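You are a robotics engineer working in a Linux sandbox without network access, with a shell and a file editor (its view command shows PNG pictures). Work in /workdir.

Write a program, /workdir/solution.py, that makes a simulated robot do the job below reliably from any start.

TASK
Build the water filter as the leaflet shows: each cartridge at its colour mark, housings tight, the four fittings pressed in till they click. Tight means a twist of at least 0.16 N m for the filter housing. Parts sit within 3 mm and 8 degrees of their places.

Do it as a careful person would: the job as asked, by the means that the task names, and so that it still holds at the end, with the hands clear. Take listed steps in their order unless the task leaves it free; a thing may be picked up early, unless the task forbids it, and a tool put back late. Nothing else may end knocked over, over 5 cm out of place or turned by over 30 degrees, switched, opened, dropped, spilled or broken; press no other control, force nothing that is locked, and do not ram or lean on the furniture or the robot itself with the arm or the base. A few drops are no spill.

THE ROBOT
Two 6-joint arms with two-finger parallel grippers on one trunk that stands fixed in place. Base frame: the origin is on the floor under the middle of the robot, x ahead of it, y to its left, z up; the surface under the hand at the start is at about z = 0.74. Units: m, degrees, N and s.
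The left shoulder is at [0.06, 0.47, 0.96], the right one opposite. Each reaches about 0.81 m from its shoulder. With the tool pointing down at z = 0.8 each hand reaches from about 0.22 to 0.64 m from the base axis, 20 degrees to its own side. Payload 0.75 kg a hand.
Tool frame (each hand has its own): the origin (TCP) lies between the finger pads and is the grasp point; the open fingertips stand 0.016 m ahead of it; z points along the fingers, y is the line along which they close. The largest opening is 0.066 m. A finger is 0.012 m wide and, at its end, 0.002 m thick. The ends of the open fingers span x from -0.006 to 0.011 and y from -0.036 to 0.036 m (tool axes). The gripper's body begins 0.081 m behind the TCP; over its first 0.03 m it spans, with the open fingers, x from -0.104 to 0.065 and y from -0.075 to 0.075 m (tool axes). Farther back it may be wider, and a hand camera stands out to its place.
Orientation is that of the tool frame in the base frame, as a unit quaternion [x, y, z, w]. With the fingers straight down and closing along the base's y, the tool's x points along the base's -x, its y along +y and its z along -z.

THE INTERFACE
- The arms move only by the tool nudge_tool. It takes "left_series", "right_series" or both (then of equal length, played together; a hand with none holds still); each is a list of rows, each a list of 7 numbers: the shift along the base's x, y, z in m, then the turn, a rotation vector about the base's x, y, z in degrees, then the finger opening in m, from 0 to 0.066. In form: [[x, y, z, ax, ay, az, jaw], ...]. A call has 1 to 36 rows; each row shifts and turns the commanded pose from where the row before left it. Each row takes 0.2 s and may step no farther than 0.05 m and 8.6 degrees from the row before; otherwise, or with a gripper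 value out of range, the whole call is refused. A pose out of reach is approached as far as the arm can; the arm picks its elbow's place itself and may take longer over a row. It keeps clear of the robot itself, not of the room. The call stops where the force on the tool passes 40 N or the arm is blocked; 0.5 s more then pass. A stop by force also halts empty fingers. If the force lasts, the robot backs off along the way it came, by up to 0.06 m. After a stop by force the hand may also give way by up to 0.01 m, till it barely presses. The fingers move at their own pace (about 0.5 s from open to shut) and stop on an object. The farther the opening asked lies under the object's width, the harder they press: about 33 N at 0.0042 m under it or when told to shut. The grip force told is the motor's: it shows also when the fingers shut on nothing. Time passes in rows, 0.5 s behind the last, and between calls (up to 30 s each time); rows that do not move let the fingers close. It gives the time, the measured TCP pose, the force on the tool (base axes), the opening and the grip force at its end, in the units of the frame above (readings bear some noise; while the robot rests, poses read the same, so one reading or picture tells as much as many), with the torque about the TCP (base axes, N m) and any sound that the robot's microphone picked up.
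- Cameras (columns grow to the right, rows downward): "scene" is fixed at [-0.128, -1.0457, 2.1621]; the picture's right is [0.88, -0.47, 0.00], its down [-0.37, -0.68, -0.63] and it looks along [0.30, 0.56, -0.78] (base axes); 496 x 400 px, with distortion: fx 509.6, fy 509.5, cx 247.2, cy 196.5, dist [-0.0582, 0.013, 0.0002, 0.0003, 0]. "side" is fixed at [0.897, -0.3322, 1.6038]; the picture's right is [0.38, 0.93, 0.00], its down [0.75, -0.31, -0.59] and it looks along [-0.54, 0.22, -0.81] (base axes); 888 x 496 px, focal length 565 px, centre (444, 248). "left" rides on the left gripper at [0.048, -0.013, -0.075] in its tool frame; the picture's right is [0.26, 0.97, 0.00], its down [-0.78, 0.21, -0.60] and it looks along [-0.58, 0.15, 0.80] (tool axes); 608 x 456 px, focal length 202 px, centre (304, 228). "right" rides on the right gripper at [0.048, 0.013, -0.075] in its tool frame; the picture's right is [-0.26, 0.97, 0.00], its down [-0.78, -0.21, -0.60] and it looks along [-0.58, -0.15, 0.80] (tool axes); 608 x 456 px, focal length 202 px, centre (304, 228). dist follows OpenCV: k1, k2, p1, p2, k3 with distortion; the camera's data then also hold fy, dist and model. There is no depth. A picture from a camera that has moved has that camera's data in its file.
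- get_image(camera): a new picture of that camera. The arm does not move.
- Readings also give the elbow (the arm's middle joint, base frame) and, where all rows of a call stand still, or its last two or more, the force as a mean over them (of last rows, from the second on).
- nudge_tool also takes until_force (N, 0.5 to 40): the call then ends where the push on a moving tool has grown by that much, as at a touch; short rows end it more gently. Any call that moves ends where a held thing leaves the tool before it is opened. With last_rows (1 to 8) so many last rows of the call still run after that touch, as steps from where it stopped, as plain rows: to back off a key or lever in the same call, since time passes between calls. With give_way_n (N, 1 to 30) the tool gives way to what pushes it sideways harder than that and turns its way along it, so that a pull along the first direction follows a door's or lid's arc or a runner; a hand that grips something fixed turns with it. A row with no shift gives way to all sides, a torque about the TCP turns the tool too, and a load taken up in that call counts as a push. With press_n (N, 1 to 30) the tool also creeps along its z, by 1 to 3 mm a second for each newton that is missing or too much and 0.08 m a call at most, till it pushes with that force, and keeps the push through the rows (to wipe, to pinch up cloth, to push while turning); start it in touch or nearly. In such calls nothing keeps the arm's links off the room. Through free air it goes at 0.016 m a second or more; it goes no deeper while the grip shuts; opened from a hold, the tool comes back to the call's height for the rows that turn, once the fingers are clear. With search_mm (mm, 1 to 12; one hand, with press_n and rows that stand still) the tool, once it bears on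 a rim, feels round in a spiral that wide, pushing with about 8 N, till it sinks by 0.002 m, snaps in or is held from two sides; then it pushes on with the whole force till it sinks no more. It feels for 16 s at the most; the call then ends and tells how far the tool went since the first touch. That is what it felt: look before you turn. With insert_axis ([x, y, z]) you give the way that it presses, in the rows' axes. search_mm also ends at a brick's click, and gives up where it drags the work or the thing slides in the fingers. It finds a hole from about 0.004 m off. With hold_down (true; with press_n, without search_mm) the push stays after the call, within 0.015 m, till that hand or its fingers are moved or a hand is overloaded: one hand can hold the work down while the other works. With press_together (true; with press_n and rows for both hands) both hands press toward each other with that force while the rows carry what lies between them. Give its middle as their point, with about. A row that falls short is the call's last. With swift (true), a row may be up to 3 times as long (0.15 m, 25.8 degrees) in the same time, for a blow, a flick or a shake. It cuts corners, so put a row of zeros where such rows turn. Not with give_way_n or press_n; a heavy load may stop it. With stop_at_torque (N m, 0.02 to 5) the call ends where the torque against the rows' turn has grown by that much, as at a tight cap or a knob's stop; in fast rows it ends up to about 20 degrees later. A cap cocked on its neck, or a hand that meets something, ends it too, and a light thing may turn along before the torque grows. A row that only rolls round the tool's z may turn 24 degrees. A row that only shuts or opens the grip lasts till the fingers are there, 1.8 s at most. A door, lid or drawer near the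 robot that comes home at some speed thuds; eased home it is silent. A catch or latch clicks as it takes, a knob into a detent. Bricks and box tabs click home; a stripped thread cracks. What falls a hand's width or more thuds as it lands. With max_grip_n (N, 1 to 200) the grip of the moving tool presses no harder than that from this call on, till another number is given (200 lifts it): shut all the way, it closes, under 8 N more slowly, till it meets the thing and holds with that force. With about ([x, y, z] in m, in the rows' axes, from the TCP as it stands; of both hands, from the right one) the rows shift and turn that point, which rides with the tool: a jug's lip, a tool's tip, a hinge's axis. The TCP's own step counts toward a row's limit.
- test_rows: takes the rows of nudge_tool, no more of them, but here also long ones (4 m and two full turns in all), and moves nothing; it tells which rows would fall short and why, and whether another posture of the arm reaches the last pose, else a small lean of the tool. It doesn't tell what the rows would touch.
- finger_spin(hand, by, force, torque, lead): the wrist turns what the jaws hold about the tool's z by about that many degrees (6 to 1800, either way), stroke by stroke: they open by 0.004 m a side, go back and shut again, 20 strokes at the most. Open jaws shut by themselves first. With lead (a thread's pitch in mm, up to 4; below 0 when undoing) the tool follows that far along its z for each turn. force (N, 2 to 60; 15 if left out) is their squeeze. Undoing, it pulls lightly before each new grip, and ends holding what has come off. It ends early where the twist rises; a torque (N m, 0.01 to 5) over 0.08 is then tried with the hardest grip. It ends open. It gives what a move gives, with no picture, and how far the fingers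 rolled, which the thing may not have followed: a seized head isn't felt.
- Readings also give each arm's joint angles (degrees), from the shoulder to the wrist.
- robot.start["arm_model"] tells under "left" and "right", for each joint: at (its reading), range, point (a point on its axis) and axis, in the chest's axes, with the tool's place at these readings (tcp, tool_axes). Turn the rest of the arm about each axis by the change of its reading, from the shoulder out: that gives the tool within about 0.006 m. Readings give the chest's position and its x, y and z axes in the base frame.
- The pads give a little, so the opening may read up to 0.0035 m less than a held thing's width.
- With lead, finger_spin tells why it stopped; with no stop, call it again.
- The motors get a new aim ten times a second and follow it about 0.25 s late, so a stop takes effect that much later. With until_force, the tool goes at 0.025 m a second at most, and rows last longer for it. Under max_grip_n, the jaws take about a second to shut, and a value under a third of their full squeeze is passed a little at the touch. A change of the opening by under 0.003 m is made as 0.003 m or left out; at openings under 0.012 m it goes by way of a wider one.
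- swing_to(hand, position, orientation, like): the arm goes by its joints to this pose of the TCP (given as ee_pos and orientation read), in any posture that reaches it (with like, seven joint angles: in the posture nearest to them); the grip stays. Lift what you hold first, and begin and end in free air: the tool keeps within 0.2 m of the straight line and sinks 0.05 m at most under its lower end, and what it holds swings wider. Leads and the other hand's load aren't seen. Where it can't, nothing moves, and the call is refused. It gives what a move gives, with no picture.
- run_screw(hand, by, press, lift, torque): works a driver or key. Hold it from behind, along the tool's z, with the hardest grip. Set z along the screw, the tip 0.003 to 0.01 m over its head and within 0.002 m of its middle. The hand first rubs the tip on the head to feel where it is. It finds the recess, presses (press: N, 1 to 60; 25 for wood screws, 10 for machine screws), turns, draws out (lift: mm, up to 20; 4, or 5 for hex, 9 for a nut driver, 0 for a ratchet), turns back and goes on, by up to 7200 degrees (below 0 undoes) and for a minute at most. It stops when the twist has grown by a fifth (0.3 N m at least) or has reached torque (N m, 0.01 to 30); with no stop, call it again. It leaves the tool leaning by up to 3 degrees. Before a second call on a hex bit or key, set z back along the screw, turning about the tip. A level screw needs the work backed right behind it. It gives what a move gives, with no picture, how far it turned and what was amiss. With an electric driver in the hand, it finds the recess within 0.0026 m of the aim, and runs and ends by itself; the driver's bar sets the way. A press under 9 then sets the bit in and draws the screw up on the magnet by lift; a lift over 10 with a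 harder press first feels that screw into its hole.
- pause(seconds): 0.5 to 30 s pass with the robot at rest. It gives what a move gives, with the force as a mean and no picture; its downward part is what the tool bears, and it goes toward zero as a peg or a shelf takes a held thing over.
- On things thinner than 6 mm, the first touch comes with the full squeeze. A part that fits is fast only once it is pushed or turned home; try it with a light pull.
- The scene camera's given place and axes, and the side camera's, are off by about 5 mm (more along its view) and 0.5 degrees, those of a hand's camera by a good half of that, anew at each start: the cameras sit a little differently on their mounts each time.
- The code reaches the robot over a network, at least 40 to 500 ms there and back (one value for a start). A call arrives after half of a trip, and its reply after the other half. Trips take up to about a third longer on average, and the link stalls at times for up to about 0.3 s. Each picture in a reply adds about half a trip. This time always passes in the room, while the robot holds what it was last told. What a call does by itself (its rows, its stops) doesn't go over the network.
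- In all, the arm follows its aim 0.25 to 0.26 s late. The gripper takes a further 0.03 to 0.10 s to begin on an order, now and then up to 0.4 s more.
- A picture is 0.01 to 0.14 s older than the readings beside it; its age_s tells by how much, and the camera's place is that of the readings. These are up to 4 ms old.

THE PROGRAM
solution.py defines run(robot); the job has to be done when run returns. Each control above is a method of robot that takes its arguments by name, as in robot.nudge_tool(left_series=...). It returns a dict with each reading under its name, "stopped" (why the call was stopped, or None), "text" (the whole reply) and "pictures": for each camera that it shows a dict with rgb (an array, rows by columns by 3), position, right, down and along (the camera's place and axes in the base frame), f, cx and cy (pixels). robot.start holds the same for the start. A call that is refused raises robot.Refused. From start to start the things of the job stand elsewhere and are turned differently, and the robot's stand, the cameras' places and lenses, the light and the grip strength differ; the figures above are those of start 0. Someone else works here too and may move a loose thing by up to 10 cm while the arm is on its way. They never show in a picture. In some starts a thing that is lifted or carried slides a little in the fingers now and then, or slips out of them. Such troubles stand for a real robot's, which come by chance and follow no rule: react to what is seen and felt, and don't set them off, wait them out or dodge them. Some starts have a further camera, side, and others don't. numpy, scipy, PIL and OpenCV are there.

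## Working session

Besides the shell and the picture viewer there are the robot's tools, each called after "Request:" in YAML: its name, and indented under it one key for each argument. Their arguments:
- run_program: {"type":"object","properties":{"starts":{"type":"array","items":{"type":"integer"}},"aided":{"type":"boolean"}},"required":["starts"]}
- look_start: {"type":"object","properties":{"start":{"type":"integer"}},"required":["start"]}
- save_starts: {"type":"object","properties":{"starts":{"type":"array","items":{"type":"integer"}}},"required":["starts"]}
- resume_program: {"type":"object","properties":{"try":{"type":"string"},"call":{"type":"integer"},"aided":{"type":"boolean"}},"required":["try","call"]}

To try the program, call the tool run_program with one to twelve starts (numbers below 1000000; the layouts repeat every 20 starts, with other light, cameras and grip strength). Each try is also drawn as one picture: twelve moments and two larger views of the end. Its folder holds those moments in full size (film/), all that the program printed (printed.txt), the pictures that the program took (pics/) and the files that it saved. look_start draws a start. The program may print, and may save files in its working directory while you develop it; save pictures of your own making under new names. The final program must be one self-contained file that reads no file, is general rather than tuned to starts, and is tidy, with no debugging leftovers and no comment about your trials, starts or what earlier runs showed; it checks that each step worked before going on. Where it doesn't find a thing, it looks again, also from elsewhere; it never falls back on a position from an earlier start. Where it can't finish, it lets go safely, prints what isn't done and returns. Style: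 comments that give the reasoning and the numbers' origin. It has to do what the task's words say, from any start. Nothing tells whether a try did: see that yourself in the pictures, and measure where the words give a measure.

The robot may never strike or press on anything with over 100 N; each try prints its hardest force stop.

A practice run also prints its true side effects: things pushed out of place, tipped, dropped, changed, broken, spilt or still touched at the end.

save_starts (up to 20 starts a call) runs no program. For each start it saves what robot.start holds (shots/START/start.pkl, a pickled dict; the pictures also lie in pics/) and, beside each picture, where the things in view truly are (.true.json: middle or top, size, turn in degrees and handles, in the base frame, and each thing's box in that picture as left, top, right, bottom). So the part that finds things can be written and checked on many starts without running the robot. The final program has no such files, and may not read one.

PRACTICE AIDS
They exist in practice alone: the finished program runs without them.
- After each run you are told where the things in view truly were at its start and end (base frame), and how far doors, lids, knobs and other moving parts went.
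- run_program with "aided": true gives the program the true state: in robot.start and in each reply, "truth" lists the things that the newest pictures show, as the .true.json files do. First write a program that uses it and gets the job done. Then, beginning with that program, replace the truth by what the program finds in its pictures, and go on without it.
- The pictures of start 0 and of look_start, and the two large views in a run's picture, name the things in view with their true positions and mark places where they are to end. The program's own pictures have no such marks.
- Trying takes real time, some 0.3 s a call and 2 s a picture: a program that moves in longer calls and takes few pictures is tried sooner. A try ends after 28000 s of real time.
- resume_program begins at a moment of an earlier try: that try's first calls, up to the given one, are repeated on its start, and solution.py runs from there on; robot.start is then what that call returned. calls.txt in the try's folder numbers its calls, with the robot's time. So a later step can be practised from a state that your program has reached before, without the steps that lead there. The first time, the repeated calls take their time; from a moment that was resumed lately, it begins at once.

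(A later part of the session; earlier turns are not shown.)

```bash
cd /workdir && cat src/d_parts.py src/e_arm.py
```

```text
# ----------------------------------------------------------------- the parts
OPEN = 66.0
# The hand as balls (x, y, z, radius) in the tool frame, from its outline in the other hand's pictures. A
# finger's y counts from its inner face. The bulky balls include some 5 mm to spare.
FINGER = np.array([(x, y, z, r) for z, y, r, xs in (
    (15, 1, 1, (-0.5, 4, 8.5)), (9, 2.3, 2.3, (-2.5, 3, 8)), (1, 4, 4, (-3, 2, 7)), (-9, 6.5, 6, (-5, 1, 7)),
    (-22, 10, 9, (-7, 6)), (-40, 14.5, 12.5, (-11, 10)), (-62, 18, 15, (-16, 10))) for x in xs])
PALM = np.array([(x, y, -97, 27) for x in (-10, 3) for y in (-58, -30, 0, 30, 58)]
                + [(-50, 0, -108, 36), (-80, 0, -108, 34), (0, 0, -140, 42), (0, 0, -195, 44)])
PAD = np.array([3.0, 0, 0])                                            # the pads' centre line passes here
TURNS = turn(Z, np.arange(24) * 15 * DEG)
SIDEWAYS, UPSIDE_DOWN = turn(Y, np.pi / 2), turn(Y, np.pi)


def hand_balls(tools, jaw, side=0):
    """Centres and radii of the balls for tool poses and jaw openings. The camera sits off to one side."""
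    balls = np.vstack([FINGER, FINGER * [1, -1, 1, 1], PALM, (46, -13 * side, -83, 25)])
    opening = np.r_[[0.5] * len(FINGER), [-0.5] * len(FINGER), [0] * (len(PALM) + 1)]
    centres = balls[:, :3] + np.multiply.outer(jaw, opening[:, None] * Y)
    return carry(tools, centres), balls[:, 3]


class Kind:
    """A kind of part: its shape, the poses it can rest in, and a table of the ways to take it.

    Grasps are tool poses in the part's frame; those that differ only by the part's symmetry share a row.
    """

    def __init__(self, name, shape, rests, symmetry=TURNS, holders=()):
        self.name, self.shape, self.rests, self.symmetry, self.holders = name, shape, rests, symmetry, holders
        self.rows = []
        # Points that tell two poses apart: the ends of the axis, and one beside it unless the part is round.
        self.round = norm(shape.middle[:2]) < 1
        self.marks = np.array([0 * Z, shape.height * Z, shape.middle * [2.5, 2.5, 1]])

    def add(self, rows):
        """Rows are (grasp, width, opening, way back till the fingers are clear, cost)."""
        self.rows += rows
        grasps, self.width, self.jaw, self.back, self.cost = map(np.array, zip(*self.rows))
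        self.grasps = self.symmetry @ grasps[:, None]
        return self

    def handle(self, width, frame, half, heights, depths, turns=TURNS[:1], weight=0.0, cost=0.0):
        """Adds grasps across a stretch of a frame's z: at these heights, so far towards the fingertips, at any lean.

        A short line of contact costs more, and so does a heavy part's lever: either lets it pivot in the pads.
        """
        stretch = carry(frame, np.linspace(-half, half, 41)[:, None] * Z)
        rows = []
        for height, depth, lean, azimuth in product(heights, depths, range(0, 360, 15), turns):
            grasp = frame @ shift(height * Z) @ azimuth @ turn(Y, lean * DEG) @ shift(-PAD - depth * Z)
            x, _, z = carry(invert(grasp), stretch).T
            touch = (z < 15.5) & (z > -14) & (x < 10) & (x > np.maximum(-2 - (15 - z) / 3, -7))
            length = touch.mean() * 2 * half
            if length > min(7, half):
                lever = norm(stretch[touch].mean(0) - self.shape.middle)
                back = np.clip(22 - carry(invert(grasp), self.shape.skin)[:, 2].min(), 35, 75)
                rows.append((grasp, width, min(width + 14, OPEN), back,
                             cost + (10 / length) ** 2 + weight * ((lever / 20) ** 2 + depth / 9) + (depth / 13) ** 6))
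        grasps, _, jaw, back, _ = map(np.array, zip(*rows))
        fits = np.ones(len(rows), bool)
        for share, opening, room in ((0, width, -0.7), (0, jaw, 2), (0.25, jaw, 2), (0.5, jaw, 2), (0.75, jaw, 2)):
            centres, radii = hand_balls(grasps @ shift(-share * back[:, None] * Z), opening)
            fits &= (self.shape.distance(centres) - radii).min(1) > room
        return self.add([row for row, good in zip(rows, fits) if good])


def wall_grasp(lean, side, dip=4.5):
    """A seal is pinched by the top of its wall, so that its lower half can go over a neck."""
    grasp = turn(Y, np.pi - lean * DEG)
    pad = carry(grasp, np.array([(x, 0, z) for z in range(6, 17) for x in np.linspace(-1.5 - (16 - z) / 3, 9.5, 12)]))
    lowest = pad[:, 2].min()
    return shift((-pad[pad[:, 2] < lowest + dip, 0].mean(), 26 * side, 8 - dip - lowest)) @ grasp, 4, 12, 35, 0


# Sizes are from the outlines in close pictures. A rest comes with the cost of leaving the part so, or None.
# A holder is a hole for a stem: x, y, the height of the tip in it, and of its rim. A socket's catch holds a stem up.
PLUG_HOLDERS = [(0, y, 0, 10.4) for y in (190, 255.5, 321)]
FITTING_HOLDERS = [(10, -195.5, 0, 16), (45, -290, 0, 16)] + [(*SOCKETS[name], 33, 47.6) for name in ('elbow', 'meter')]
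SPOUT_HOLDERS = [(190, -305, 0, 16), (*SOCKETS['spout'], 33, 47)]
UPRIGHT, PORT = TURNS[0], shift(31 * Z) @ SIDEWAYS

SEAL = Kind('seal', Shape([disc('black', 28, 0, 8, bore=24)]), [(UPRIGHT, 0)])
SEAL.add([wall_grasp(lean, side) for lean in range(-60, 61, 15) for side in (1, -1)])

CARTRIDGES = [Kind(colour + ' cartridge', Shape([disc(colour, 19, 0, 84, (1.5, 1.5), 6.2)], 8),
                   [(UPRIGHT, 0), (SIDEWAYS, None)], np.concatenate([TURNS, shift(84 * Z) @ UPSIDE_DOWN @ TURNS])
                   ).handle(38, shift(42 * Z), 40, (0, 12, 24), (0, 9), weight=0.6) for colour in ('white', 'black', 'orange')]

PLUG = Kind('plug', Shape([disc('blue', 5.8, 0, 13, (1.2, 0)), disc('blue', 13, 12, 24, (0, 1.5))], 4),
            [(UPRIGHT, 4), (UPSIDE_DOWN, 0), (SIDEWAYS, 3), (turn(Y, 56 * DEG), None)], holders=PLUG_HOLDERS)
PLUG.handle(26, shift(17.3 * Z), 5.3, (0,), (3, 9)).handle(26, shift(17.3 * Z), 5.3, (-2,), (12.5,))
PLUG.handle(11.6, shift(6.5 * Z), 5.5, (-2,), (12,), cost=1)

HOUSING = Kind('housing', Shape([disc('collar', 28, 0, 16, bore=26), disc('clear', 26, 16, 98, (0, 4))], 8),
               [(UPRIGHT, 0), (UPSIDE_DOWN, None), (turn(Y, 91.3 * DEG), 8)])
HOUSING.handle(52, shift(55 * Z), 39, (-19, -7, 5, 17, 27), (0, 9), weight=0.6)

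ELBOW = Kind('elbow', Shape([disc('white', 3.8, 0, 17, (1, 0)), disc('white', 8, 16, 41, (0, 2.3)),
                             disc('white', 8, 0, 22, (0, 1.3), pose=PORT), disc('blue', 6, 21, 25, pose=PORT)], 3.5),
             [(SIDEWAYS @ TURNS[6], 0), (SIDEWAYS @ TURNS[18], 0), (UPRIGHT, None)], TURNS[:1], FITTING_HOLDERS)
ELBOW.handle(16, shift(27.5 * Z), 11.5, (2,), (3, 11), TURNS[::12])
ELBOW.handle(33, shift((8.5, 0, 31)), 6, (0,), (3, 10, 12.5), TURNS[6::12])
ELBOW.handle(16, PORT @ shift(15 * Z), 7, (2,), (11,), TURNS[5:8], cost=2).handle(7.6, shift(8 * Z), 7, (-1,), (11,), TURNS, cost=2)

METER = Kind('meter', Shape([disc('brass', 3.8, 0, 17, (1.2, 0)), disc('chrome', 6, 16, 22), disc('chrome', 15, 21, 34),
                             disc('chrome', 16, 33.5, 36, (0, 1)), disc('dial', 14.2, 36, 36.1)], 3.5),
             [(UPRIGHT, 10), (UPSIDE_DOWN, 0), (turn(Y, 86 * DEG), 4)], TURNS[:1], FITTING_HOLDERS)
METER.handle(32, shift(28.5 * Z), 7.5, (0,), (3, 10), TURNS).handle(7.6, shift(8 * Z), 7, (-1,), (10,), TURNS[::2], cost=2)

WHEEL = Kind('handwheel', Shape([disc('black', 15, 0, 20, (0, 3.3)), disc('blue', 6, 20, 20.1)], 4),
             [(UPRIGHT, 0), (UPSIDE_DOWN, 0), (SIDEWAYS, 4)])
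WHEEL.handle(30, shift(8.5 * Z), 8.5, (3,), (7, 11))

ARCH = [(0, 38), (0, 112), (2.2, 123), (8.4, 132), (17.6, 138.3), (31.5, 141), (45.4, 138.3), (54.6, 132), (60.8, 123), (63, 106)]
SPOUT = Kind('spout', Shape([disc('chrome', 5.3, 0, 17, (1, 0)), disc('chrome', 9, 16, 42, (0, 4))] + bend('chrome', 5, ARCH), 6),
             [(UPRIGHT, None), (SIDEWAYS @ TURNS[6], 12), (SIDEWAYS @ TURNS[18], 12)], TURNS[:1], SPOUT_HOLDERS)
# Chrome slides in the pads at about the force that clicks it in, so the spout is held just above its shoulder.
SPOUT.handle(10, shift(77 * Z), 35, (-32, -28.5), (3, 10), TURNS)


class Thing:
    def __init__(self, shape, pose):
        self.shape, self.pose = shape, pose

    @property
    def middle(self):
        return carry(self.pose, self.shape.middle)


class Part(Thing):
    def __init__(self, kind, pose):
        super().__init__(kind.shape, pose)
        self.kind, self.spread, self.quality = kind, np.eye(6), -1.0
        self.lost = self.verified = self.fitted = False
        self.oriented = kind is not METER                               # only its dial tells a meter's turn
        self.turned = 0.0                                               # how far a housing is screwed on


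def fixtures():
    """What stands on the manifold, and what on the board."""
    def standing(at, *pieces):
        return Thing(Shape(pieces, 20), shift((*at[:2], 0)))
    return ([standing(at, disc('white', 23, DECK, NECK_TOP, bore=19.8), disc('white', 5.8, DECK, 58)) for at in NECKS]
            + [standing(SOCKETS[name], disc('white', radius, DECK, 47.5, bore=radius - 5))
               for name, radius in (('elbow', 9.1), ('meter', 9.1), ('spout', 10.5))]
            + [standing(SOCKETS['wheel'], disc('white', 12, DECK, 40), disc('brass', 4, 39, 53))],
            [standing(at, disc('board', 26, 0, 10)) for at in SEALS]
            + [standing(at, disc('board', 12.5 if at in PLUG_HOLDERS else 11, 0, at[3], bore=6))
               for at in PLUG_HOLDERS + FITTING_HOLDERS + SPOUT_HOLDERS if not at[2]])


def slab(points, corners, radius, top):
    """A lower bound of the distance from a block with round corners."""
    low, high = np.array(corners)
    x, y = (np.abs(points[..., k] - (low[k] + high[k]) / 2) - (high[k] - low[k]) / 2 + radius for k in (0, 1))
    side = np.hypot(np.maximum(x, 0), np.maximum(y, 0)) + np.minimum(np.maximum(x, y), 0) - radius
    return np.maximum(side, points[..., 2] - top)


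class World:
    """Everything that a hand or a part can run into, in the work frame."""

    def __init__(self, stand):
        self.stand, self.parts, self.rng = stand, [], np.random.default_rng(0)
        self.riders, self.stands = fixtures()
        self.fixtures = self.riders + self.stands
        self.manifold, self.slip, self.slip_spread = np.eye(4), np.zeros(3), np.zeros((3, 3))
        self.jolt(0.1)
        self.leaflet = shift((330, -12, TABLE)) @ turn(Y, LEAFLET[2])      # its lower edge's middle, till it is seen

    def slide(self, slip):
        """Gives the manifold, with all that is fitted to it, another shift (x, y) and turn."""
        pose = shift((*slip[:2], 0)) @ about(PIVOT, Z, slip[2])
        for thing in self.riders + [part for part in self.parts if part.fitted]:
            thing.pose = pose @ invert(self.manifold) @ thing.pose
        self.manifold, self.slip = pose, slip

    def jolt(self, by):
        """The manifold may have slipped by about so much."""
        self.slip_spread = self.slip_spread + np.diag([by, by, by / 120]) ** 2

    def block(self, points, top=DECK):
        return slab(carry(invert(self.manifold), points), MANIFOLD, 24.5, top)

    def floor(self, points):
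        """The height of what lies under points: table, board, a seal's pedestal or the manifold."""
        pedestal = np.min([norm((points - at)[..., :2]) for at in SEALS], axis=0) < 26
        return np.select([self.block(points, np.inf) < 0, pedestal, slab(points, BOARD, 0, np.inf) < 0], [DECK, 10, 0], TABLE)

    def ground(self, points):
        """Table, board, manifold, the robot's bench, the leaflet that leans back behind the manifold, the wall."""
        x, y, z = np.moveaxis(points, -1, 0)
        bench = np.maximum(x - self.stand[0, 3] - 195, z - self.stand[2, 3] - 835)
        behind, across, up = np.moveaxis(carry(invert(self.leaflet), points), -1, 0)
        leaflet = np.max([-behind, np.abs(across) - LEAFLET[0] / 2, up - LEAFLET[1]], axis=0) - 1
        return np.min([z - TABLE, slab(points, BOARD, 0, 0), self.block(points), bench, leaflet, 700 - y], axis=0)

    def distance(self, points, radii=0.0, without=(), limit=20.0, ground=0.0):
        """How far balls are from everything, up to the limit. The ground counts as so much farther off."""
        radii = np.broadcast_to(radii, points.shape[:-1]).ravel()
        flat = points.reshape(-1, 3)
        gap = np.minimum(self.ground(flat) - radii + ground, limit)
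        low = np.nonzero(flat[:, 2] - radii < 200 + limit)[0]
        x, y = flat[low, 0], flat[low, 1]
        reach = radii[low] + limit
        for thing in self.fixtures + self.parts:
            if thing not in without:
                middle = thing.middle
                near = low[(x - middle[0]) ** 2 + (y - middle[1]) ** 2 < (reach + thing.shape.radius) ** 2]
                near = near[flat[near, 2] - radii[near] < middle[2] + thing.shape.radius + limit]
                if len(near):
                    gap[near] = np.minimum(gap[near], thing.shape.distance(carry(invert(thing.pose), flat[near])) - radii[near])
        return gap.reshape(points.shape[:-1])
# ------------------------------------------------------------------ the arms
SIDES = {'left': 1, 'right': -1}
# The hand cameras in their tool frames, as the readings have them.
MOUNTS = {'left': axes((0.2569, 0.9664, -0.0005), (-0.7753, 0.2058, -0.597), (-0.5769, 0.1538, 0.8022), (48.5, -13.0, -74.0)),
          'right': axes((-0.256, 0.9667, -0.0005), (-0.7754, -0.2055, -0.5971), (-0.5773, -0.1525, 0.8022), (48.1, 12.8, -74.6))}
# What may be wrong in the readings, as standard deviations: six joint zeros, the camera's place and turn on
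# its mount, the shoulder's place (with the first guess of the board's) and its tilt.
ERRORS = np.r_[np.array([2, 1, 1, 3, 2.5, 3]) * DEG, [4] * 3, [0.3 * DEG] * 3, 12, 12, 5, [0.6 * DEG] * 2]
# What that model leaves unexplained in one picture's camera pose.
JITTER = np.diag(np.r_[[0.35] * 3, [0.07 * DEG] * 3] ** 2)
# From readings at rest: each joint hangs behind its aim by so much per mm of gravity's lever, and friction holds
# it back by its play whichever way it moves. On top of that every move ends with a random scatter.
DROOP = np.array([0, 2.26, 2.0, 2.35, 1.8, -1.1]) * DEG / 1000
PLAY = np.array([0.27, 0.7, 0.44, 0.12, 0.1, 0.28]) * DEG
SCATTER = np.diag(np.r_[[0.6] * 3, [0.14 * DEG] * 3] ** 2)
# Torque per lag of each joint, from the force readings when pressing on the board (N m per degree).
STIFFNESS = np.array([1.1, 4.2, 3.8, 0.8, 1.65, 0.5]) / DEG
# Edges of a finger's outline in the tool frame, y counted from its inner face: two ends and the outward direction.
FINGER_EDGES = np.array([[(7.4, 0.06, 16.31), (1.0, -0.12, 15.91), (0, -0.3, 1)],
                         [(-2.6, 0.29, 12.75), (-15.48, 3.82, -23.72), (-1, -1, 0)],
                         [(9.06, 3.79, 12.51), (14.97, 16.24, -16.5), (1, 0.3, 0.3)]])


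class Arm:
    """One arm: its calibration against the board, and motion that allows for the joints' friction."""

    def __init__(self, robot, name, world):
        self.robot, self.name, self.world, self.stand = robot, name, world, world.stand
        point = np.array(robot.start['arm_model'][name]['point'][1])
        self.shoulder = shift(np.round(1000 * (point + robot.start['chest position'])))
        self.errors, self.spread = np.zeros(len(ERRORS)), np.diag(ERRORS ** 2)
        self.sights, self.finger_sights, self.gain = [], [], np.ones(3)
        self.jaw, self.rows = OPEN, []
        self.part = self.row = self.taken = self.held = None
        self.take(robot.start)
        self.lead = np.r_[np.zeros(6), PLAY]                            # learnt offsets and plays
        self.lead_spread = np.diag(np.r_[[0.03 * DEG] * 6, 0.2 * PLAY] ** 2)
        self.reset_aim()

    # -- where things truly are
    def base(self, errors=None):
        errors = self.errors if errors is None else errors
        return self.stand @ self.shoulder @ shift(errors[12:15]) @ turn(np.r_[errors[15:17], 0])

    def tool(self, q=None):
        return self.base() @ forward((self.q if q is None else q) + self.errors[:6])

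    def mount(self, errors=None):
        return moved(MOUNTS[self.name], (self.errors if errors is None else errors)[6:12])

    def camera(self, q, errors):
        return self.base(errors) @ forward(q + errors[:6]) @ self.mount(errors)

    def joints(self, tool):
        return wrap(inverse(invert(self.base()) @ tool) - self.errors[:6])

    def clearance(self, tools, jaw, without, limit):
        """The room round hand and forearm. A fingertip may come nearer to the ground than to other things."""
        centres, radii = hand_balls(tools, jaw, SIDES[self.name])
        elbow, wrist, _ = links(np.nan_to_num(inverse(invert(self.base()) @ tools)))
        forearm = place(wrist)[:, None] + np.array([0.2, 0.4, 0.6])[:, None] * place(elbow - wrist)[:, None]
        centres, radii = np.concatenate([centres, carry(self.base(), forearm)], 1), np.r_[radii, 45, 45, 45]
        low = self.world.ground(centres[:, radii < 3]) - radii[radii < 3]
        return np.where(low.min(1) > 0.7, self.world.distance(centres, radii, without, limit, ground=3).min(1), low.min(1))

    def camera_slope(self, q):
        pose = self.camera(q, self.errors)
        nudges = np.diag(ERRORS * 1e-3)
        return pose, np.array([difference(self.camera(q, self.errors + d), pose) / d.sum() for d in nudges]).T

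    def look(self):
        """A picture whose camera is placed by the fixed edges in it; it also refines the calibration."""
        picture = self.robot.get_image(camera=self.name)['pictures'][self.name]
        q = inverse(invert(self.shoulder) @ camera_pose(picture) @ invert(MOUNTS[self.name]))
        pose, slope = self.camera_slope(q)
        view = View(picture, pose)
        centres, radii = hand_balls(pose @ invert(self.mount()), self.width)
        view.fingers = centres[:2 * len(FINGER)], radii[:2 * len(FINGER)]
        spread = slope @ self.spread @ slope.T + JITTER
        world, slip = self.world, self.world.slip
        doubt = view.focal[0] * np.sqrt(np.trace(spread[3:, 3:])
                                        + (np.trace(spread[:3, :3]) + np.trace(world.slip_spread)) / 200 ** 2)    # pixels
        stages = [(40, (5, 3, 2), 6000), (12, (3, 2, 1.5), 500), (5, (1.5, 1), 0)]
        information, view.share = register(view, world, spread, stages[0 if doubt > 6 else 1 if doubt > 2 else 2:])
        if view.share > 0.3:
            firm = np.linalg.inv(world.slip_spread)
            own = np.linalg.inv(information + block_diag(1e-9 * np.eye(6), firm))[:6, :6]
            world.slip_spread = np.linalg.inv(information + block_diag(np.linalg.inv(spread), firm))[6:, 6:]
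            self.sights.append((q, view.pose, np.linalg.inv(own + JITTER), slope))
            self.calibrate()
        else:
            view.move(pose)
            world.slide(slip)
        self.take(self.reply)
        self.gain = balance(view, world, self.gain)
        return view

    def sight_fingers(self, view):
        """Finds the camera's place on its mount from the outline of the empty fingers."""
        share = np.linspace(0, 1, 9)[:, None]
        points, along, outward = (np.vstack(column) for column in zip(*[
            ((a + (b - a) * share + self.width / 2 * Y) * flip, (b - a + 0 * share) * flip, (out + 0 * share) * flip)
            for a, b, out in FINGER_EDGES for flip in ((1, 1, 1), (1, -1, 1))]))
        kept, view.pose = view.pose, self.mount()
        spread = self.spread[6:12, 6:12] + JITTER
        for span, widths, tries in ((30, (4, 2), 3000), (6, (2, 1), 0), (4, (1,), 0)):
            pixels, normal, gain = view.across(points, along, outward)
            steps, colours = profiles(view.image, pixels, normal, span)
            grey = np.sqrt(colours.mean(2))
            dark = np.roll(grey, 5, axis=1) < 0.55
            found, weight = peaks(steps, dark * 2 * gaussian_filter1d(grey, 1.5, axis=1, order=1) / 0.03)
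            jacobian = -np.c_[gain, np.cross(points - view.eye, gain)]
            _, x, information, matched = align(found, weight, jacobian, difference(self.mount(), view.pose),
                                               spread, widths, tries)
            view.pose = moved(view.pose, x)
        if matched.mean() > 0.5:
            self.finger_sights.append((difference(view.pose, MOUNTS[self.name]), information / 2))
            self.calibrate()
        view.pose = kept

    def calibrate(self):
        """Fits the errors to all sights; one that disagrees with the rest loses its weight."""
        self.sights = self.sights[:12] + self.sights[12:][-40:]
        q, poses, weights, slopes = (np.array(column) for column in zip(*self.sights))
        for step in range(4):
            information, pull = np.diag(ERRORS ** -2.0), -self.errors / ERRORS ** 2
            for mount, weight in self.finger_sights:
                information[6:12, 6:12] += weight
                pull[6:12] += weight @ (mount - self.errors[6:12])
            miss = difference(poses, self.camera(q, self.errors))
            trust = 1 / (1 + min(step, 1) * np.einsum('ni,nij,nj->n', miss, weights, miss) / 25)
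            weighted = np.swapaxes(slopes, 1, 2) @ weights * trust[:, None, None]
            self.spread = np.linalg.inv(information + (weighted @ slopes).sum(0))
            self.errors = self.errors + self.spread @ (pull + np.einsum('nij,nj->i', weighted, miss))

    # -- motion
    def take(self, reply):
        """Keeps this arm's readings."""
        pose = shift(1000 * np.array(reply[self.name + '_ee_pos']))
        pose[:3, :3] = Rotation.from_quat(reply[self.name + '_orientation']).as_matrix()
        self.q = inverse(invert(self.shoulder) @ pose)
        self.width = 1000 * reply[self.name + '_grip_width']
        self.twist = reply[self.name + '_wrist_torque'][2]
        self.reply = reply
        if self.part:
            self.part.pose = self.tool() @ self.held

    @staticmethod
    def lead_terms(q, way):
        """The droop, and what the plays are multiplied by. The shoulder's friction grows with its load."""
        elbow, wrist, tool = (pose[..., :3, :] for pose in links(q))
        hand = place(tool) - place(wrist)
        levers = np.stack([np.cross(axis, lever)[..., 2] for axis, lever in (
            (Z, hand), (elbow[..., 1], place(wrist)), (elbow[..., 1], place(wrist) - place(elbow)),
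            (elbow[..., 2], hand), (wrist[..., 1], hand), (tool[..., 2], 100 * tool[..., 0]))], -1)
        return DROOP * levers, way * np.where(np.arange(6) == 1, 0.15 + np.abs(levers) / 590, 1)

    def aim_for(self, q, way):
        droop, friction = self.lead_terms(q, way)
        return q + droop + self.lead[:6] + friction * self.lead[6:]

    def reset_aim(self):
        """Rows only add to the robot's commanded pose; this makes it known without moving the arm."""
        self.aim = forward(self.aim_for(self.q, 0))
        pose = self.shoulder @ self.aim
        self.take(self.robot.swing_to(hand=self.name, position=(place(pose) / 1000).tolist(),
                                      orientation=Rotation.from_matrix(pose[:3, :3]).as_quat().tolist(),
                                      like=self.reply[self.name + '_joint angles']))

    def queue(self, aims):
        """Adds rows that command these joint aims to those that wait to be sent."""
        units = np.repeat([1000, DEG], 3)
        for pose in forward(np.array(aims)):
            step = difference(pose, self.aim)
            for goal in between(self.aim, pose, int(max(norm(step[:3]) / 49, norm(step[3:]) / (8.5 * DEG))) + 1):
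                row = (difference(goal, self.aim) / units).round(4)     # as the robot will round it
                self.rows.append([*row.tolist(), round(self.jaw / 1000, 4)])
                self.aim = moved(self.aim, row * units)

    def send(self, may_stop=False, **options):
        """Runs the rows that wait and gives the reply. A stop is trouble unless it is looked for."""
        rows, self.rows = self.rows, []
        for k in range(0, len(rows), 36):
            self.take(self.robot.nudge_tool(**{self.name + '_series': rows[k:k + 36]}, **options))
            stopped = self.reply['stopped'] or next((key for key in self.reply if 'out of reach' in key), None)
            if stopped:
                reply = self.reply
                self.reset_aim()
                if not may_stop:
                    raise Trouble(f'the {self.name} arm stopped: {stopped}')
                return reply
        return self.reply

    def follow(self, path, pace=1.0, rest=3, free=True, bend=0, **options):
        """Runs through joint positions at so much of the top speed. Each aim leads its joint by the friction."""
        path = np.vstack([self.q, path])
        if np.isnan(path).any():
            raise Trouble(f'out of the {self.name} arm\'s reach')
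        poses = forward(path)
        steps = difference(poses[1:], poses[:-1])
        cost = np.max([norm(steps[:, :3]) / 42, norm(steps[:, 3:]) / (7.5 * DEG),
                       np.abs(np.diff(path, axis=0)).max(1) / (10 * DEG)], axis=0) / pace + 1e-6
        clock = np.r_[0, np.cumsum(cost)]
        # The waist overshoots after a sudden stop, so the speed falls off over the last rows.
        for count in range(1, 999):
            speed = np.minimum(np.minimum((np.arange(count) + 1) / 2, 1), 0.07 * 2.0 ** np.minimum(np.arange(count)[::-1], 9) / pace)
            if speed.sum() >= clock[-1]:
                break
        marks = np.r_[0, np.cumsum(speed)] / speed.sum() * clock[-1]
        path = np.stack([np.interp(marks, clock, joint) for joint in path.T], -1)
        ways, reach, turned = [np.zeros(6)], path[0], path[0]
        for q in path[1:]:
            going = np.abs(q - reach) > 0.03 * DEG
            ways.append(np.where(going, np.sign(q - reach), ways[-1]))
            turned = np.where(ways[-1] == ways[-2], turned, reach)
            reach = np.where(going, q, reach)
        ways[0] = ways[1]                                              # the first row only takes up the play
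        aims = self.aim_for(path, np.array(ways)) + bend
        self.queue([*aims] + [aims[-1]] * rest)
        reply = self.send(**options)
        if free and rest >= 2:
            self.learn_lead(ways[-1], np.abs(reach - turned) > 0.8 * DEG)
        return reply

    def learn_lead(self, way, went):
        """A Kalman step for the joints that have moved clearly one way."""
        scatter = np.linalg.inv(jacobian(self.q))[went]
        terms = np.c_[np.eye(6), np.diag(self.lead_terms(self.q, way)[1])][went]
        surprise = wrap(inverse(self.aim) - self.aim_for(self.q, way))[went]
        self.lead_spread[:6, :6] += (0.008 * DEG) ** 2 * np.eye(6)
        doubt = np.linalg.inv(terms @ self.lead_spread @ terms.T + scatter @ SCATTER @ scatter.T
                              + (0.04 * DEG) ** 2 * np.eye(went.sum()))
        if surprise @ doubt @ surprise < 40:                            # else the hand has touched something
            gain = self.lead_spread @ terms.T @ doubt
            self.lead = self.lead + gain @ surprise
            self.lead_spread = self.lead_spread - gain @ terms @ self.lead_spread

    def line(self, tool, pace=0.3, **options):
        """Moves the tool straight to a pose."""
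        step = difference(tool, self.tool())
        count = int(max(norm(step[:3]) / 5, norm(step[3:]) / (3 * DEG))) + 1
        return self.follow(self.joints(between(self.tool(), tool, count)), pace, **options)

    def settle(self, tool, within, weights=(1, 1, 0.4)):
        """Moves again while the scatter leaves a miss; its upright part matters less."""
        for _ in range(3):
            if norm((place(tool) - place(self.tool())) * weights) > within:
                self.line(tool, rest=2)

    def relax(self):
        """The next move first takes away what the aims push with."""
        self.queue([self.aim_for(self.q, 0)] * 2)

    def bend(self, force, point, twist=(0, 0, 0)):
        """How far the aims must lead the joints for the hand to push with this force (N) at this point."""
        moment = np.cross(point - place(self.tool()), force) / 1000 + twist
        wrench = spin(invert(self.base()), np.array([force / 1000, moment])).ravel()
        return wrench @ jacobian(self.q) / STIFFNESS

    def grip(self, jaw):
        """The next move first brings the fingers to this opening."""
        self.jaw = float(np.clip(jaw, 0, OPEN))
        self.queue([inverse(self.aim)])

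    def holds(self, width):
        """Whether the fingers have shut on something of this width; the pads give by up to 3.5 mm."""
        return max(width - 5, 1.5) < self.width < width + 2.5

    def hold(self, part):
        """From now on the part goes with the hand: as it was taken, till a picture tells better."""
        self.part = part
        self.taken = self.held = invert(self.tool()) @ part.pose

    def regard(self, turned):
        """Counts the held part as so turned in its own frame."""
        self.taken, self.held = self.taken @ turned, self.held @ turned
        self.take(self.reply)
```

```bash
cd /workdir && cat src/f_plan.py src/h_skills.py
```

```text
# ------------------------------------------------------------------ planning
class Blocked(Trouble):
    """There is no room for a part or the hand that takes it."""


class Spot:
    """A pose for a part; given a world, in the frame of its manifold.

    The part goes there straight down from lift above; the last depth of that way is a close fit.
    """

    def __init__(self, pose, lift=28.0, depth=0.0, cost=0.0, world=None):
        self.local, self.lift, self.depth, self.cost, self.world = pose, lift, depth, cost, world

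    @property
    def pose(self):
        return self.world.manifold @ self.local if self.world else self.local


def hand_cost(world, arm, tools, jaw, back, lift, without, leeway=0.0):
    """What speaks against tool poses that are also backed off along the fingers and lifted; inf if one cannot be.

    Leeway gives up so many mm, and twice as many degrees, of the room that a plan keeps in hand.
    """
    shape = tools.shape[:-2]
    tools, jaw, back = tools.reshape(-1, 4, 4), np.broadcast_to(jaw, shape).ravel(), np.broadcast_to(back, shape).ravel()
    cost = np.full(len(tools), np.inf)
    left = np.nonzero(tools[:, 2, 2] < 0.1)[0]
    if len(left):
        left = left[slack(arm.joints(tools[left])) > -2 * leeway * DEG]
    if len(left):
        retreat = shift(-back[left, None] * Z)
        q = arm.joints(np.stack([tools[left], tools[left] @ retreat, shift(lift * Z) @ tools[left]]))
        room, swing = slack(q).min(0) + 2 * leeway * DEG, np.nan_to_num(np.abs(q - q[0])).max((0, 2))
        cost[left] = np.where((room > 0) & (swing < 45 * DEG), (6 / (np.maximum(room, 0) / DEG + 4)) ** 2 + swing ** 2, np.inf)
        cost[left] += 0.5 * (1 + tools[left, 2, 2]) + 0.05 * q[0, :, 5] ** 2
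    for share in (0, 0.3, 0.65, 1):
        left = np.nonzero(np.isfinite(cost))[0]
        if len(left):
            gap = arm.clearance(tools[left] @ shift(-share * back[left, None] * Z), jaw[left], without, 10) + leeway
            cost[left] += np.where(gap > 1, (1 if share == 0 else 0.3) * (5 / (np.maximum(gap, 1) + 1)) ** 2, np.inf)
    return cost.reshape(shape)


def grasp_costs(world, arm, part, spot):
    kind = part.kind
    tools = spot.pose @ kind.grasps
    return kind.cost[:, None] / 2 + hand_cost(world, arm, tools, kind.jaw[:, None], kind.back[:, None], spot.lift, [part])


def placing_costs(world, arm, spot):
    """The same for the part that the arm holds, for each of its symmetric twins."""
    kind = arm.part.kind
    tools = spot.pose @ kind.symmetry @ invert(arm.held)
    return hand_cost(world, arm, tools, kind.jaw[arm.row], kind.back[arm.row], spot.lift, [arm.part], 1.5)


def resting(world, shape, poses):
    """These poses, lowered till the shape touches the floor."""
    points = carry(poses, shape.feet)
    return shift((world.floor(points) - points[..., 2]).max(-1)[..., None] * Z) @ poses


def holder_spot(world, holder, yaw):
    x, y, tip, rim = holder
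    return Spot(shift((x, y, tip)) @ yaw, rim - tip + 12, rim - tip, 2, world if tip else None)


def stopovers(world, part):
    """Endless free places where a part can be left, to be taken anew."""
    kind, rng = part.kind, world.rng
    rests = [rest for rest in kind.rests if rest[1] is not None]
    for _ in range(20000):
        yaw = turn(Z, rng.uniform(0, 2 * np.pi))
        if kind.holders and (not rests or rng.random() < 0.3):
            spot = holder_spot(world, kind.holders[rng.integers(len(kind.holders))], yaw)
            points = carry(spot.pose, kind.shape.skin[kind.shape.skin[:, 2] > spot.depth + 10])
        else:
            attitude, cost = rests[rng.integers(len(rests))]
            at = rng.uniform(np.array(BOARD[0]) + 40, np.array(BOARD[1]) - 40)
            pose = resting(world, kind.shape, shift((*at, 0)) @ yaw @ attitude @ rng.choice(TURNS[:24 if kind.round else 1])
                           @ shift(-kind.shape.middle))
            drop = 6 * (kind.shape.radius < 30 and rng.random() < 0.15)    # for a small part held from below
            spot, points = Spot(shift(drop * Z) @ pose, cost=cost + drop), carry(pose, kind.shape.skin)
            if world.block(points, np.inf).min() < 15 or slab(points, BOARD, 0, np.inf).max() > -15:
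                continue
        if world.distance(points, without=[part], ground=50).min() > 8:
            yield spot


def route(world, arms, part, goal, known=(), enough=8.0):
    """The cheapest chain of transfers to the goal: its cost, the first arm and grasp row, and the spots.

    Stopovers are drawn till a chain is good enough; what counts as good grows with their number.
    """
    def table(spot):
        return np.array([grasp_costs(world, arm, part, spot).min(1) for arm in arms])

    holder = next((arm for arm in arms if arm.part is part), None)
    here, tables, hops, spots, first = table(Spot(part.pose)), [], np.zeros((0, 0)), [], []
    if not (holder or np.isfinite(here).any()):
        raise Blocked(f'no room to grasp the {part.kind.name}')
    for spot in islice(chain([goal], known, stopovers(world, part)), 250):
        spots.append(spot)
        tables.append(table(spot))
        if not np.isfinite(tables[0]).any():
            break
        first.append(placing_costs(world, holder, spot).min() if holder else (here + tables[-1]).min())
        hops = np.pad(hops, (0, 1))
        hops[-1] = hops[:, -1] = (np.array(tables) + tables[-1]).min((1, 2))
        rest, onward = dijkstra(hops + [3 + spot.cost for spot in spots], indices=0, return_predecessors=True)
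        total = rest + first
        if total.min() < enough + 0.35 * len(spots):
            order = [total.argmin()]
            arm, row = np.unravel_index((here + tables[order[0]]).argmin(), here.shape)
            while order[-1]:
                order.append(onward[order[-1]])
            return total.min(), holder or arms[arm], row, [spots[k] for k in order]
    raise Blocked(f'no way to carry the {part.kind.name} to its place')


def vantages(world, arms, target, without):
    """Arms and tool poses from which a hand camera looks down on a point: the best first, then from other sides."""
    leans = turn(Y, np.pi - np.arange(0, 61, 15) * DEG)[:, None, None]
    tools = (shift(target) @ TURNS[::2, None, None, None] @ leans @ TURNS[::6, None]
             @ shift([(-35, 0, -distance) for distance in (95, 130, 170)])).reshape(-1, 4, 4)
    tools = tools[place(tools)[:, 2] > 120]                             # above parts whose place is not known
    sights = place(tools @ MOUNTS['left']) - target
    rays = unit(sights)
    hidden = world.distance(target + rays[:, None] * np.arange(30, 160, 10)[:, None], 0, without).min(1) < 5
    costs = np.array([0.3 * hand_cost(world, arm, tools, OPEN, 0, 0, []) + np.abs(arm.joints(tools) - arm.q) @ LEVERS / 1000
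                      for arm in arms]) + 5 * hidden + 4 * (1 - rays[:, 2]) + norm(sights) / 60
    costs = np.nan_to_num(costs, nan=np.inf, posinf=np.inf)
    while np.isfinite(costs.min()):
        k, best = np.unravel_index(costs.argmin(), costs.shape)
        yield arms[k], tools[best]
        costs += 4 * (rays @ rays[best] > 0.85)


def best_stroke(world, arms, seat):
    """The arm, the grasp in the middle of the stroke, and the angle of the longest easy turn of a housing."""
    step, count = 7.5 * DEG, 48
    grasps = (turn(Z, step * np.arange(count)) @ shift(np.array([62, 80])[:, None] * Z)[:, None, None]
              @ turn(Y, np.pi - np.arange(-75, 76, 5) * DEG)[:, None] @ shift(-PAD)).reshape(-1, count, 4, 4)
    options = []
    for arm in arms:
        tools = shift(4.5 * Z) @ seat.pose @ grasps
        costs, q = hand_cost(world, arm, tools, OPEN, 0, 4.5, []), arm.joints(tools)
        costs[np.abs(q - np.roll(q, 1, 1)).max(2) > 17 * DEG] = np.inf    # the wrist would flip
        worst = hand_cost(world, arm, tools, OPEN, 50, 0, [])
        for half in range(1, 15):
            worst = np.max([worst, np.roll(costs, half, 1), np.roll(costs, -half, 1)], axis=0)
            options.append((40 / half + worst.min(), arm, grasps.reshape(-1, 4, 4)[worst.argmin()], 2 * half * step))
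    cost, *stroke = min(options, key=lambda option: option[0])
    if np.isinf(cost):
        raise Blocked('no room to turn the housing')
    return stroke


def way(world, arm, goal):
    """Joint positions that take the hand, with the part it holds, to the goal: up as far as needed, over, down."""
    if np.isnan(goal).any():
        raise Trouble(f'out of the {arm.name} arm\'s reach')
    raises = np.array([(0, -up, fold, 0, 0, 0) for up, fold in
                       ((0, 0), (5, 0), (10, 0), (10, 8), (17, 2), (20, 14), (27, 4), (36, 22), (45, 10))]) * DEG
    best, part = None, arm.part
    for first, last in sorted(product(raises, raises), key=lambda pair: -pair[0][1] - pair[1][1]):
        corners = [arm.q, np.clip(arm.q + first, LOW, HIGH), np.clip(goal + last, LOW, HIGH), goal]
        path = np.vstack([arm.q] + [np.linspace(a, b, int(np.abs(b - a) @ LEVERS / 22) + 2)[1:]
                                    for a, b in zip(corners, corners[1:])])
        tools = arm.tool(path)
        gap = arm.clearance(tools, arm.width if part else arm.jaw, [part], 22)
        if part:
            points = carry(tools @ arm.held, part.shape.skin[::3])
            gap = np.minimum(gap, world.distance(points, without=[part], limit=22).min(1))
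        # Fast moves stray by some millimetres and cut corners, so the room asked for grows away from the ends.
        gone = np.r_[0, np.cumsum(np.abs(np.diff(path, axis=0)) @ LEVERS)]
        wanted = np.minimum(np.minimum(gap[0] + 0.15 * gone, gap[-1] + 0.15 * (gone[-1] - gone)) - 2, 20)
        lack = (wanted - gap).max()
        if best is None or lack < best[0]:
            best = lack, gap.min() - min(gap[0], gap[-1], 3), path[1:]
        if lack <= 0:
            break
    if best[1] < -1:
        raise Trouble('no free way for the arm')
    return best[2], 1.0 if best[0] <= 0 else 0.4
# -------------------------------------------------------------------- skills
# Where a part that has met a rim is tried next (mm): the fits have about 1 mm of play, and the aim errs by as much.
TAPS = [(0, 0, 0), (0, 0, 0)] + [spin(turn(Z, k * 137.5 * DEG), 0.8 * np.sqrt(k) * X) for k in range(2, 12)]
# A housing stands on its thread 9 mm above the seal and is home after three turns.
THREAD, HOME = 9.0, 1080 * DEG


def travel(arm, tool):
    arm.follow(*way(arm.world, arm, arm.joints(tool)))


def aim(arm, spot, height=0.0, offset=0.0):
    """The tool pose that puts the held part so far above a spot."""
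    return shift(height * Z + offset) @ spot.pose @ invert(arm.held)


def above(part, spot):
    return (place(part.pose) - place(spot.pose))[2]


def push(arm, tool, force, pace=0.15, **options):
    """Moves the held part to where it may touch, bearing down on it with this force."""
    arm.world.jolt(0.15)
    return arm.line(tool, pace, rest=2, free=False, bend=arm.bend(-force * Z, place(arm.part.pose)), **options)


def inspect(arm):
    """Finds how the part sits in the fingers: about as it was taken, or slipped."""
    part, world = arm.part, arm.world
    if not arm.holds(part.kind.width[arm.row]):
        raise Trouble(f'the {part.kind.name} slipped out of the fingers')
    view = arm.look()
    pads, taken = arm.tool() @ shift(PAD + 10 * Z), arm.tool() @ arm.taken
    give = ((1, 0.4, 1), (3, 4, 3)) if part.kind is SEAL else ((0.5, 0.3, 0.5), (0.7, 1, 0.7))
    near = fit(world, [view], part, taken, doubt(pads, taken, *give), (2.5, 1.2))
    far = fit(world, [view], part, taken, doubt(pads, taken, (4, 0.5, 4), (3, 10, 3)), (12, 6, 2.5, 1.2))
    arm.shares = near[0], far[0]
    # A free fit gains up to 0.13 by chance. Too little of the spout is in view to go by.
    if part.kind is not SPOUT and far[0] > max(near[0] + 0.15, 0.5):
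        part.pose = far[1]
        arm.hold(part)
    elif part.kind is not SPOUT and near[0] > 0.25:
        part.pose, arm.held = near[1], invert(arm.tool()) @ near[1]
    if part.kind is METER:
        arm.regard(read_dial(world, [view], part))


def let_go(arm, jaw, back):
    """Opens the fingers and draws them back."""
    arm.relax()
    arm.part = None
    arm.grip(jaw)
    tools = arm.tool() @ shift(-np.linspace(back, 0, 6)[:, None] * Z)
    arm.line(tools[np.argmax(slack(arm.joints(tools)) > -4 * DEG)], 0.5, rest=2)


def insert(arm, spot):
    """Lowers the held part into its fit. Where it stays on the rim it is lifted and tried a little aside."""
    for count, offset in enumerate(TAPS):
        arm.line(aim(arm, spot, spot.depth + 2.5, offset), rest=2)
        if count % 4 == 1:
            arm.world.jolt(0.5)
            inspect(arm)
        arm.settle(aim(arm, spot, spot.depth + 2.5, offset), 0.8)
        push(arm, aim(arm, spot, max(spot.depth - 7, 0), offset), 1.5)
        if above(arm.part, spot) < spot.depth - 3:
            inspect(arm)
            if above(arm.part, spot) < spot.depth - 2.5 and norm(place(arm.part.pose - spot.pose)[:2]) < 4:
                return
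    arm.line(aim(arm, spot, spot.lift))
    raise Trouble(f'the {arm.part.kind.name} does not go in')


def lower(arm, spot):
    """Puts the held part down on the board or into a loose fit."""
    if spot.depth:
        insert(arm, spot)
    if above(arm.part, spot) > 1.5:
        push(arm, aim(arm, spot), 1)


def press(arm, spot):
    """Pushes a fitting home, harder and harder till it clicks; that takes 12 to 18 N."""
    insert(arm, spot)
    for force in (5, 12, 18, 24, 30, 36):
        reply = push(arm, aim(arm, spot), force, may_stop=True)
        if 'snap' in str(reply.get('heard')):
            arm.part.fitted = True
            push(arm, aim(arm, spot), force / 2, may_stop=True)
        if arm.part.fitted or reply['stopped']:
            return


def hook(arm, spot):
    """Puts a seal over its neck like a tyre: the far side first, drawn against the neck, then the pinched side."""
    def at(out, height, tilt):
        far = -unit(spin(spot.pose, carry(invert(arm.held), PAD + 14 * Z)) * [1, 1, 0])
        return shift(out * far) @ about(place(spot.pose) + height * Z - 26 * far, np.cross(Z, far), tilt * DEG) @ aim(arm, spot, height)

    lean = next((lean for lean in (14, 11, 8) if slack(arm.joints(at(4, 16, lean))) > -3 * DEG), 5)
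    arm.line(at(4, 16, lean), rest=2)
    inspect(arm)
    arm.settle(at(4, 16, lean), 1)
    # At the end the inner fingertip bears on the rim, so the wall's lower half is surely over the neck.
    for out, height, tilt, force in ((4, 4, lean, 0), (-3, 3, lean, 0), (-1.5, -4, 0, 1.5)):
        push(arm, at(out, height, tilt), force)


def sweep(arm, seat, grasp, to, turned, pace, **options):
    """Turns the hand round a housing's axis to an azimuth; clockwise it sinks with the thread. Gives the angle gone."""
    def azimuth():
        pose = invert(seat.pose) @ arm.tool() @ invert(grasp)
        return np.arctan2(pose[1, 0], pose[0, 0])

    start = azimuth()
    angles = np.linspace(start, to, int(abs(to - start) / (3 * DEG)) + 2)[1:]
    heights = THREAD * np.maximum(1 - (turned + np.maximum(start - angles, 0)) / HOME, 0)
    reply = arm.follow(arm.joints(shift(heights[:, None] * Z) @ seat.pose @ turn(Z, angles) @ grasp), pace, free=False, **options)
    return start - azimuth(), reply
```

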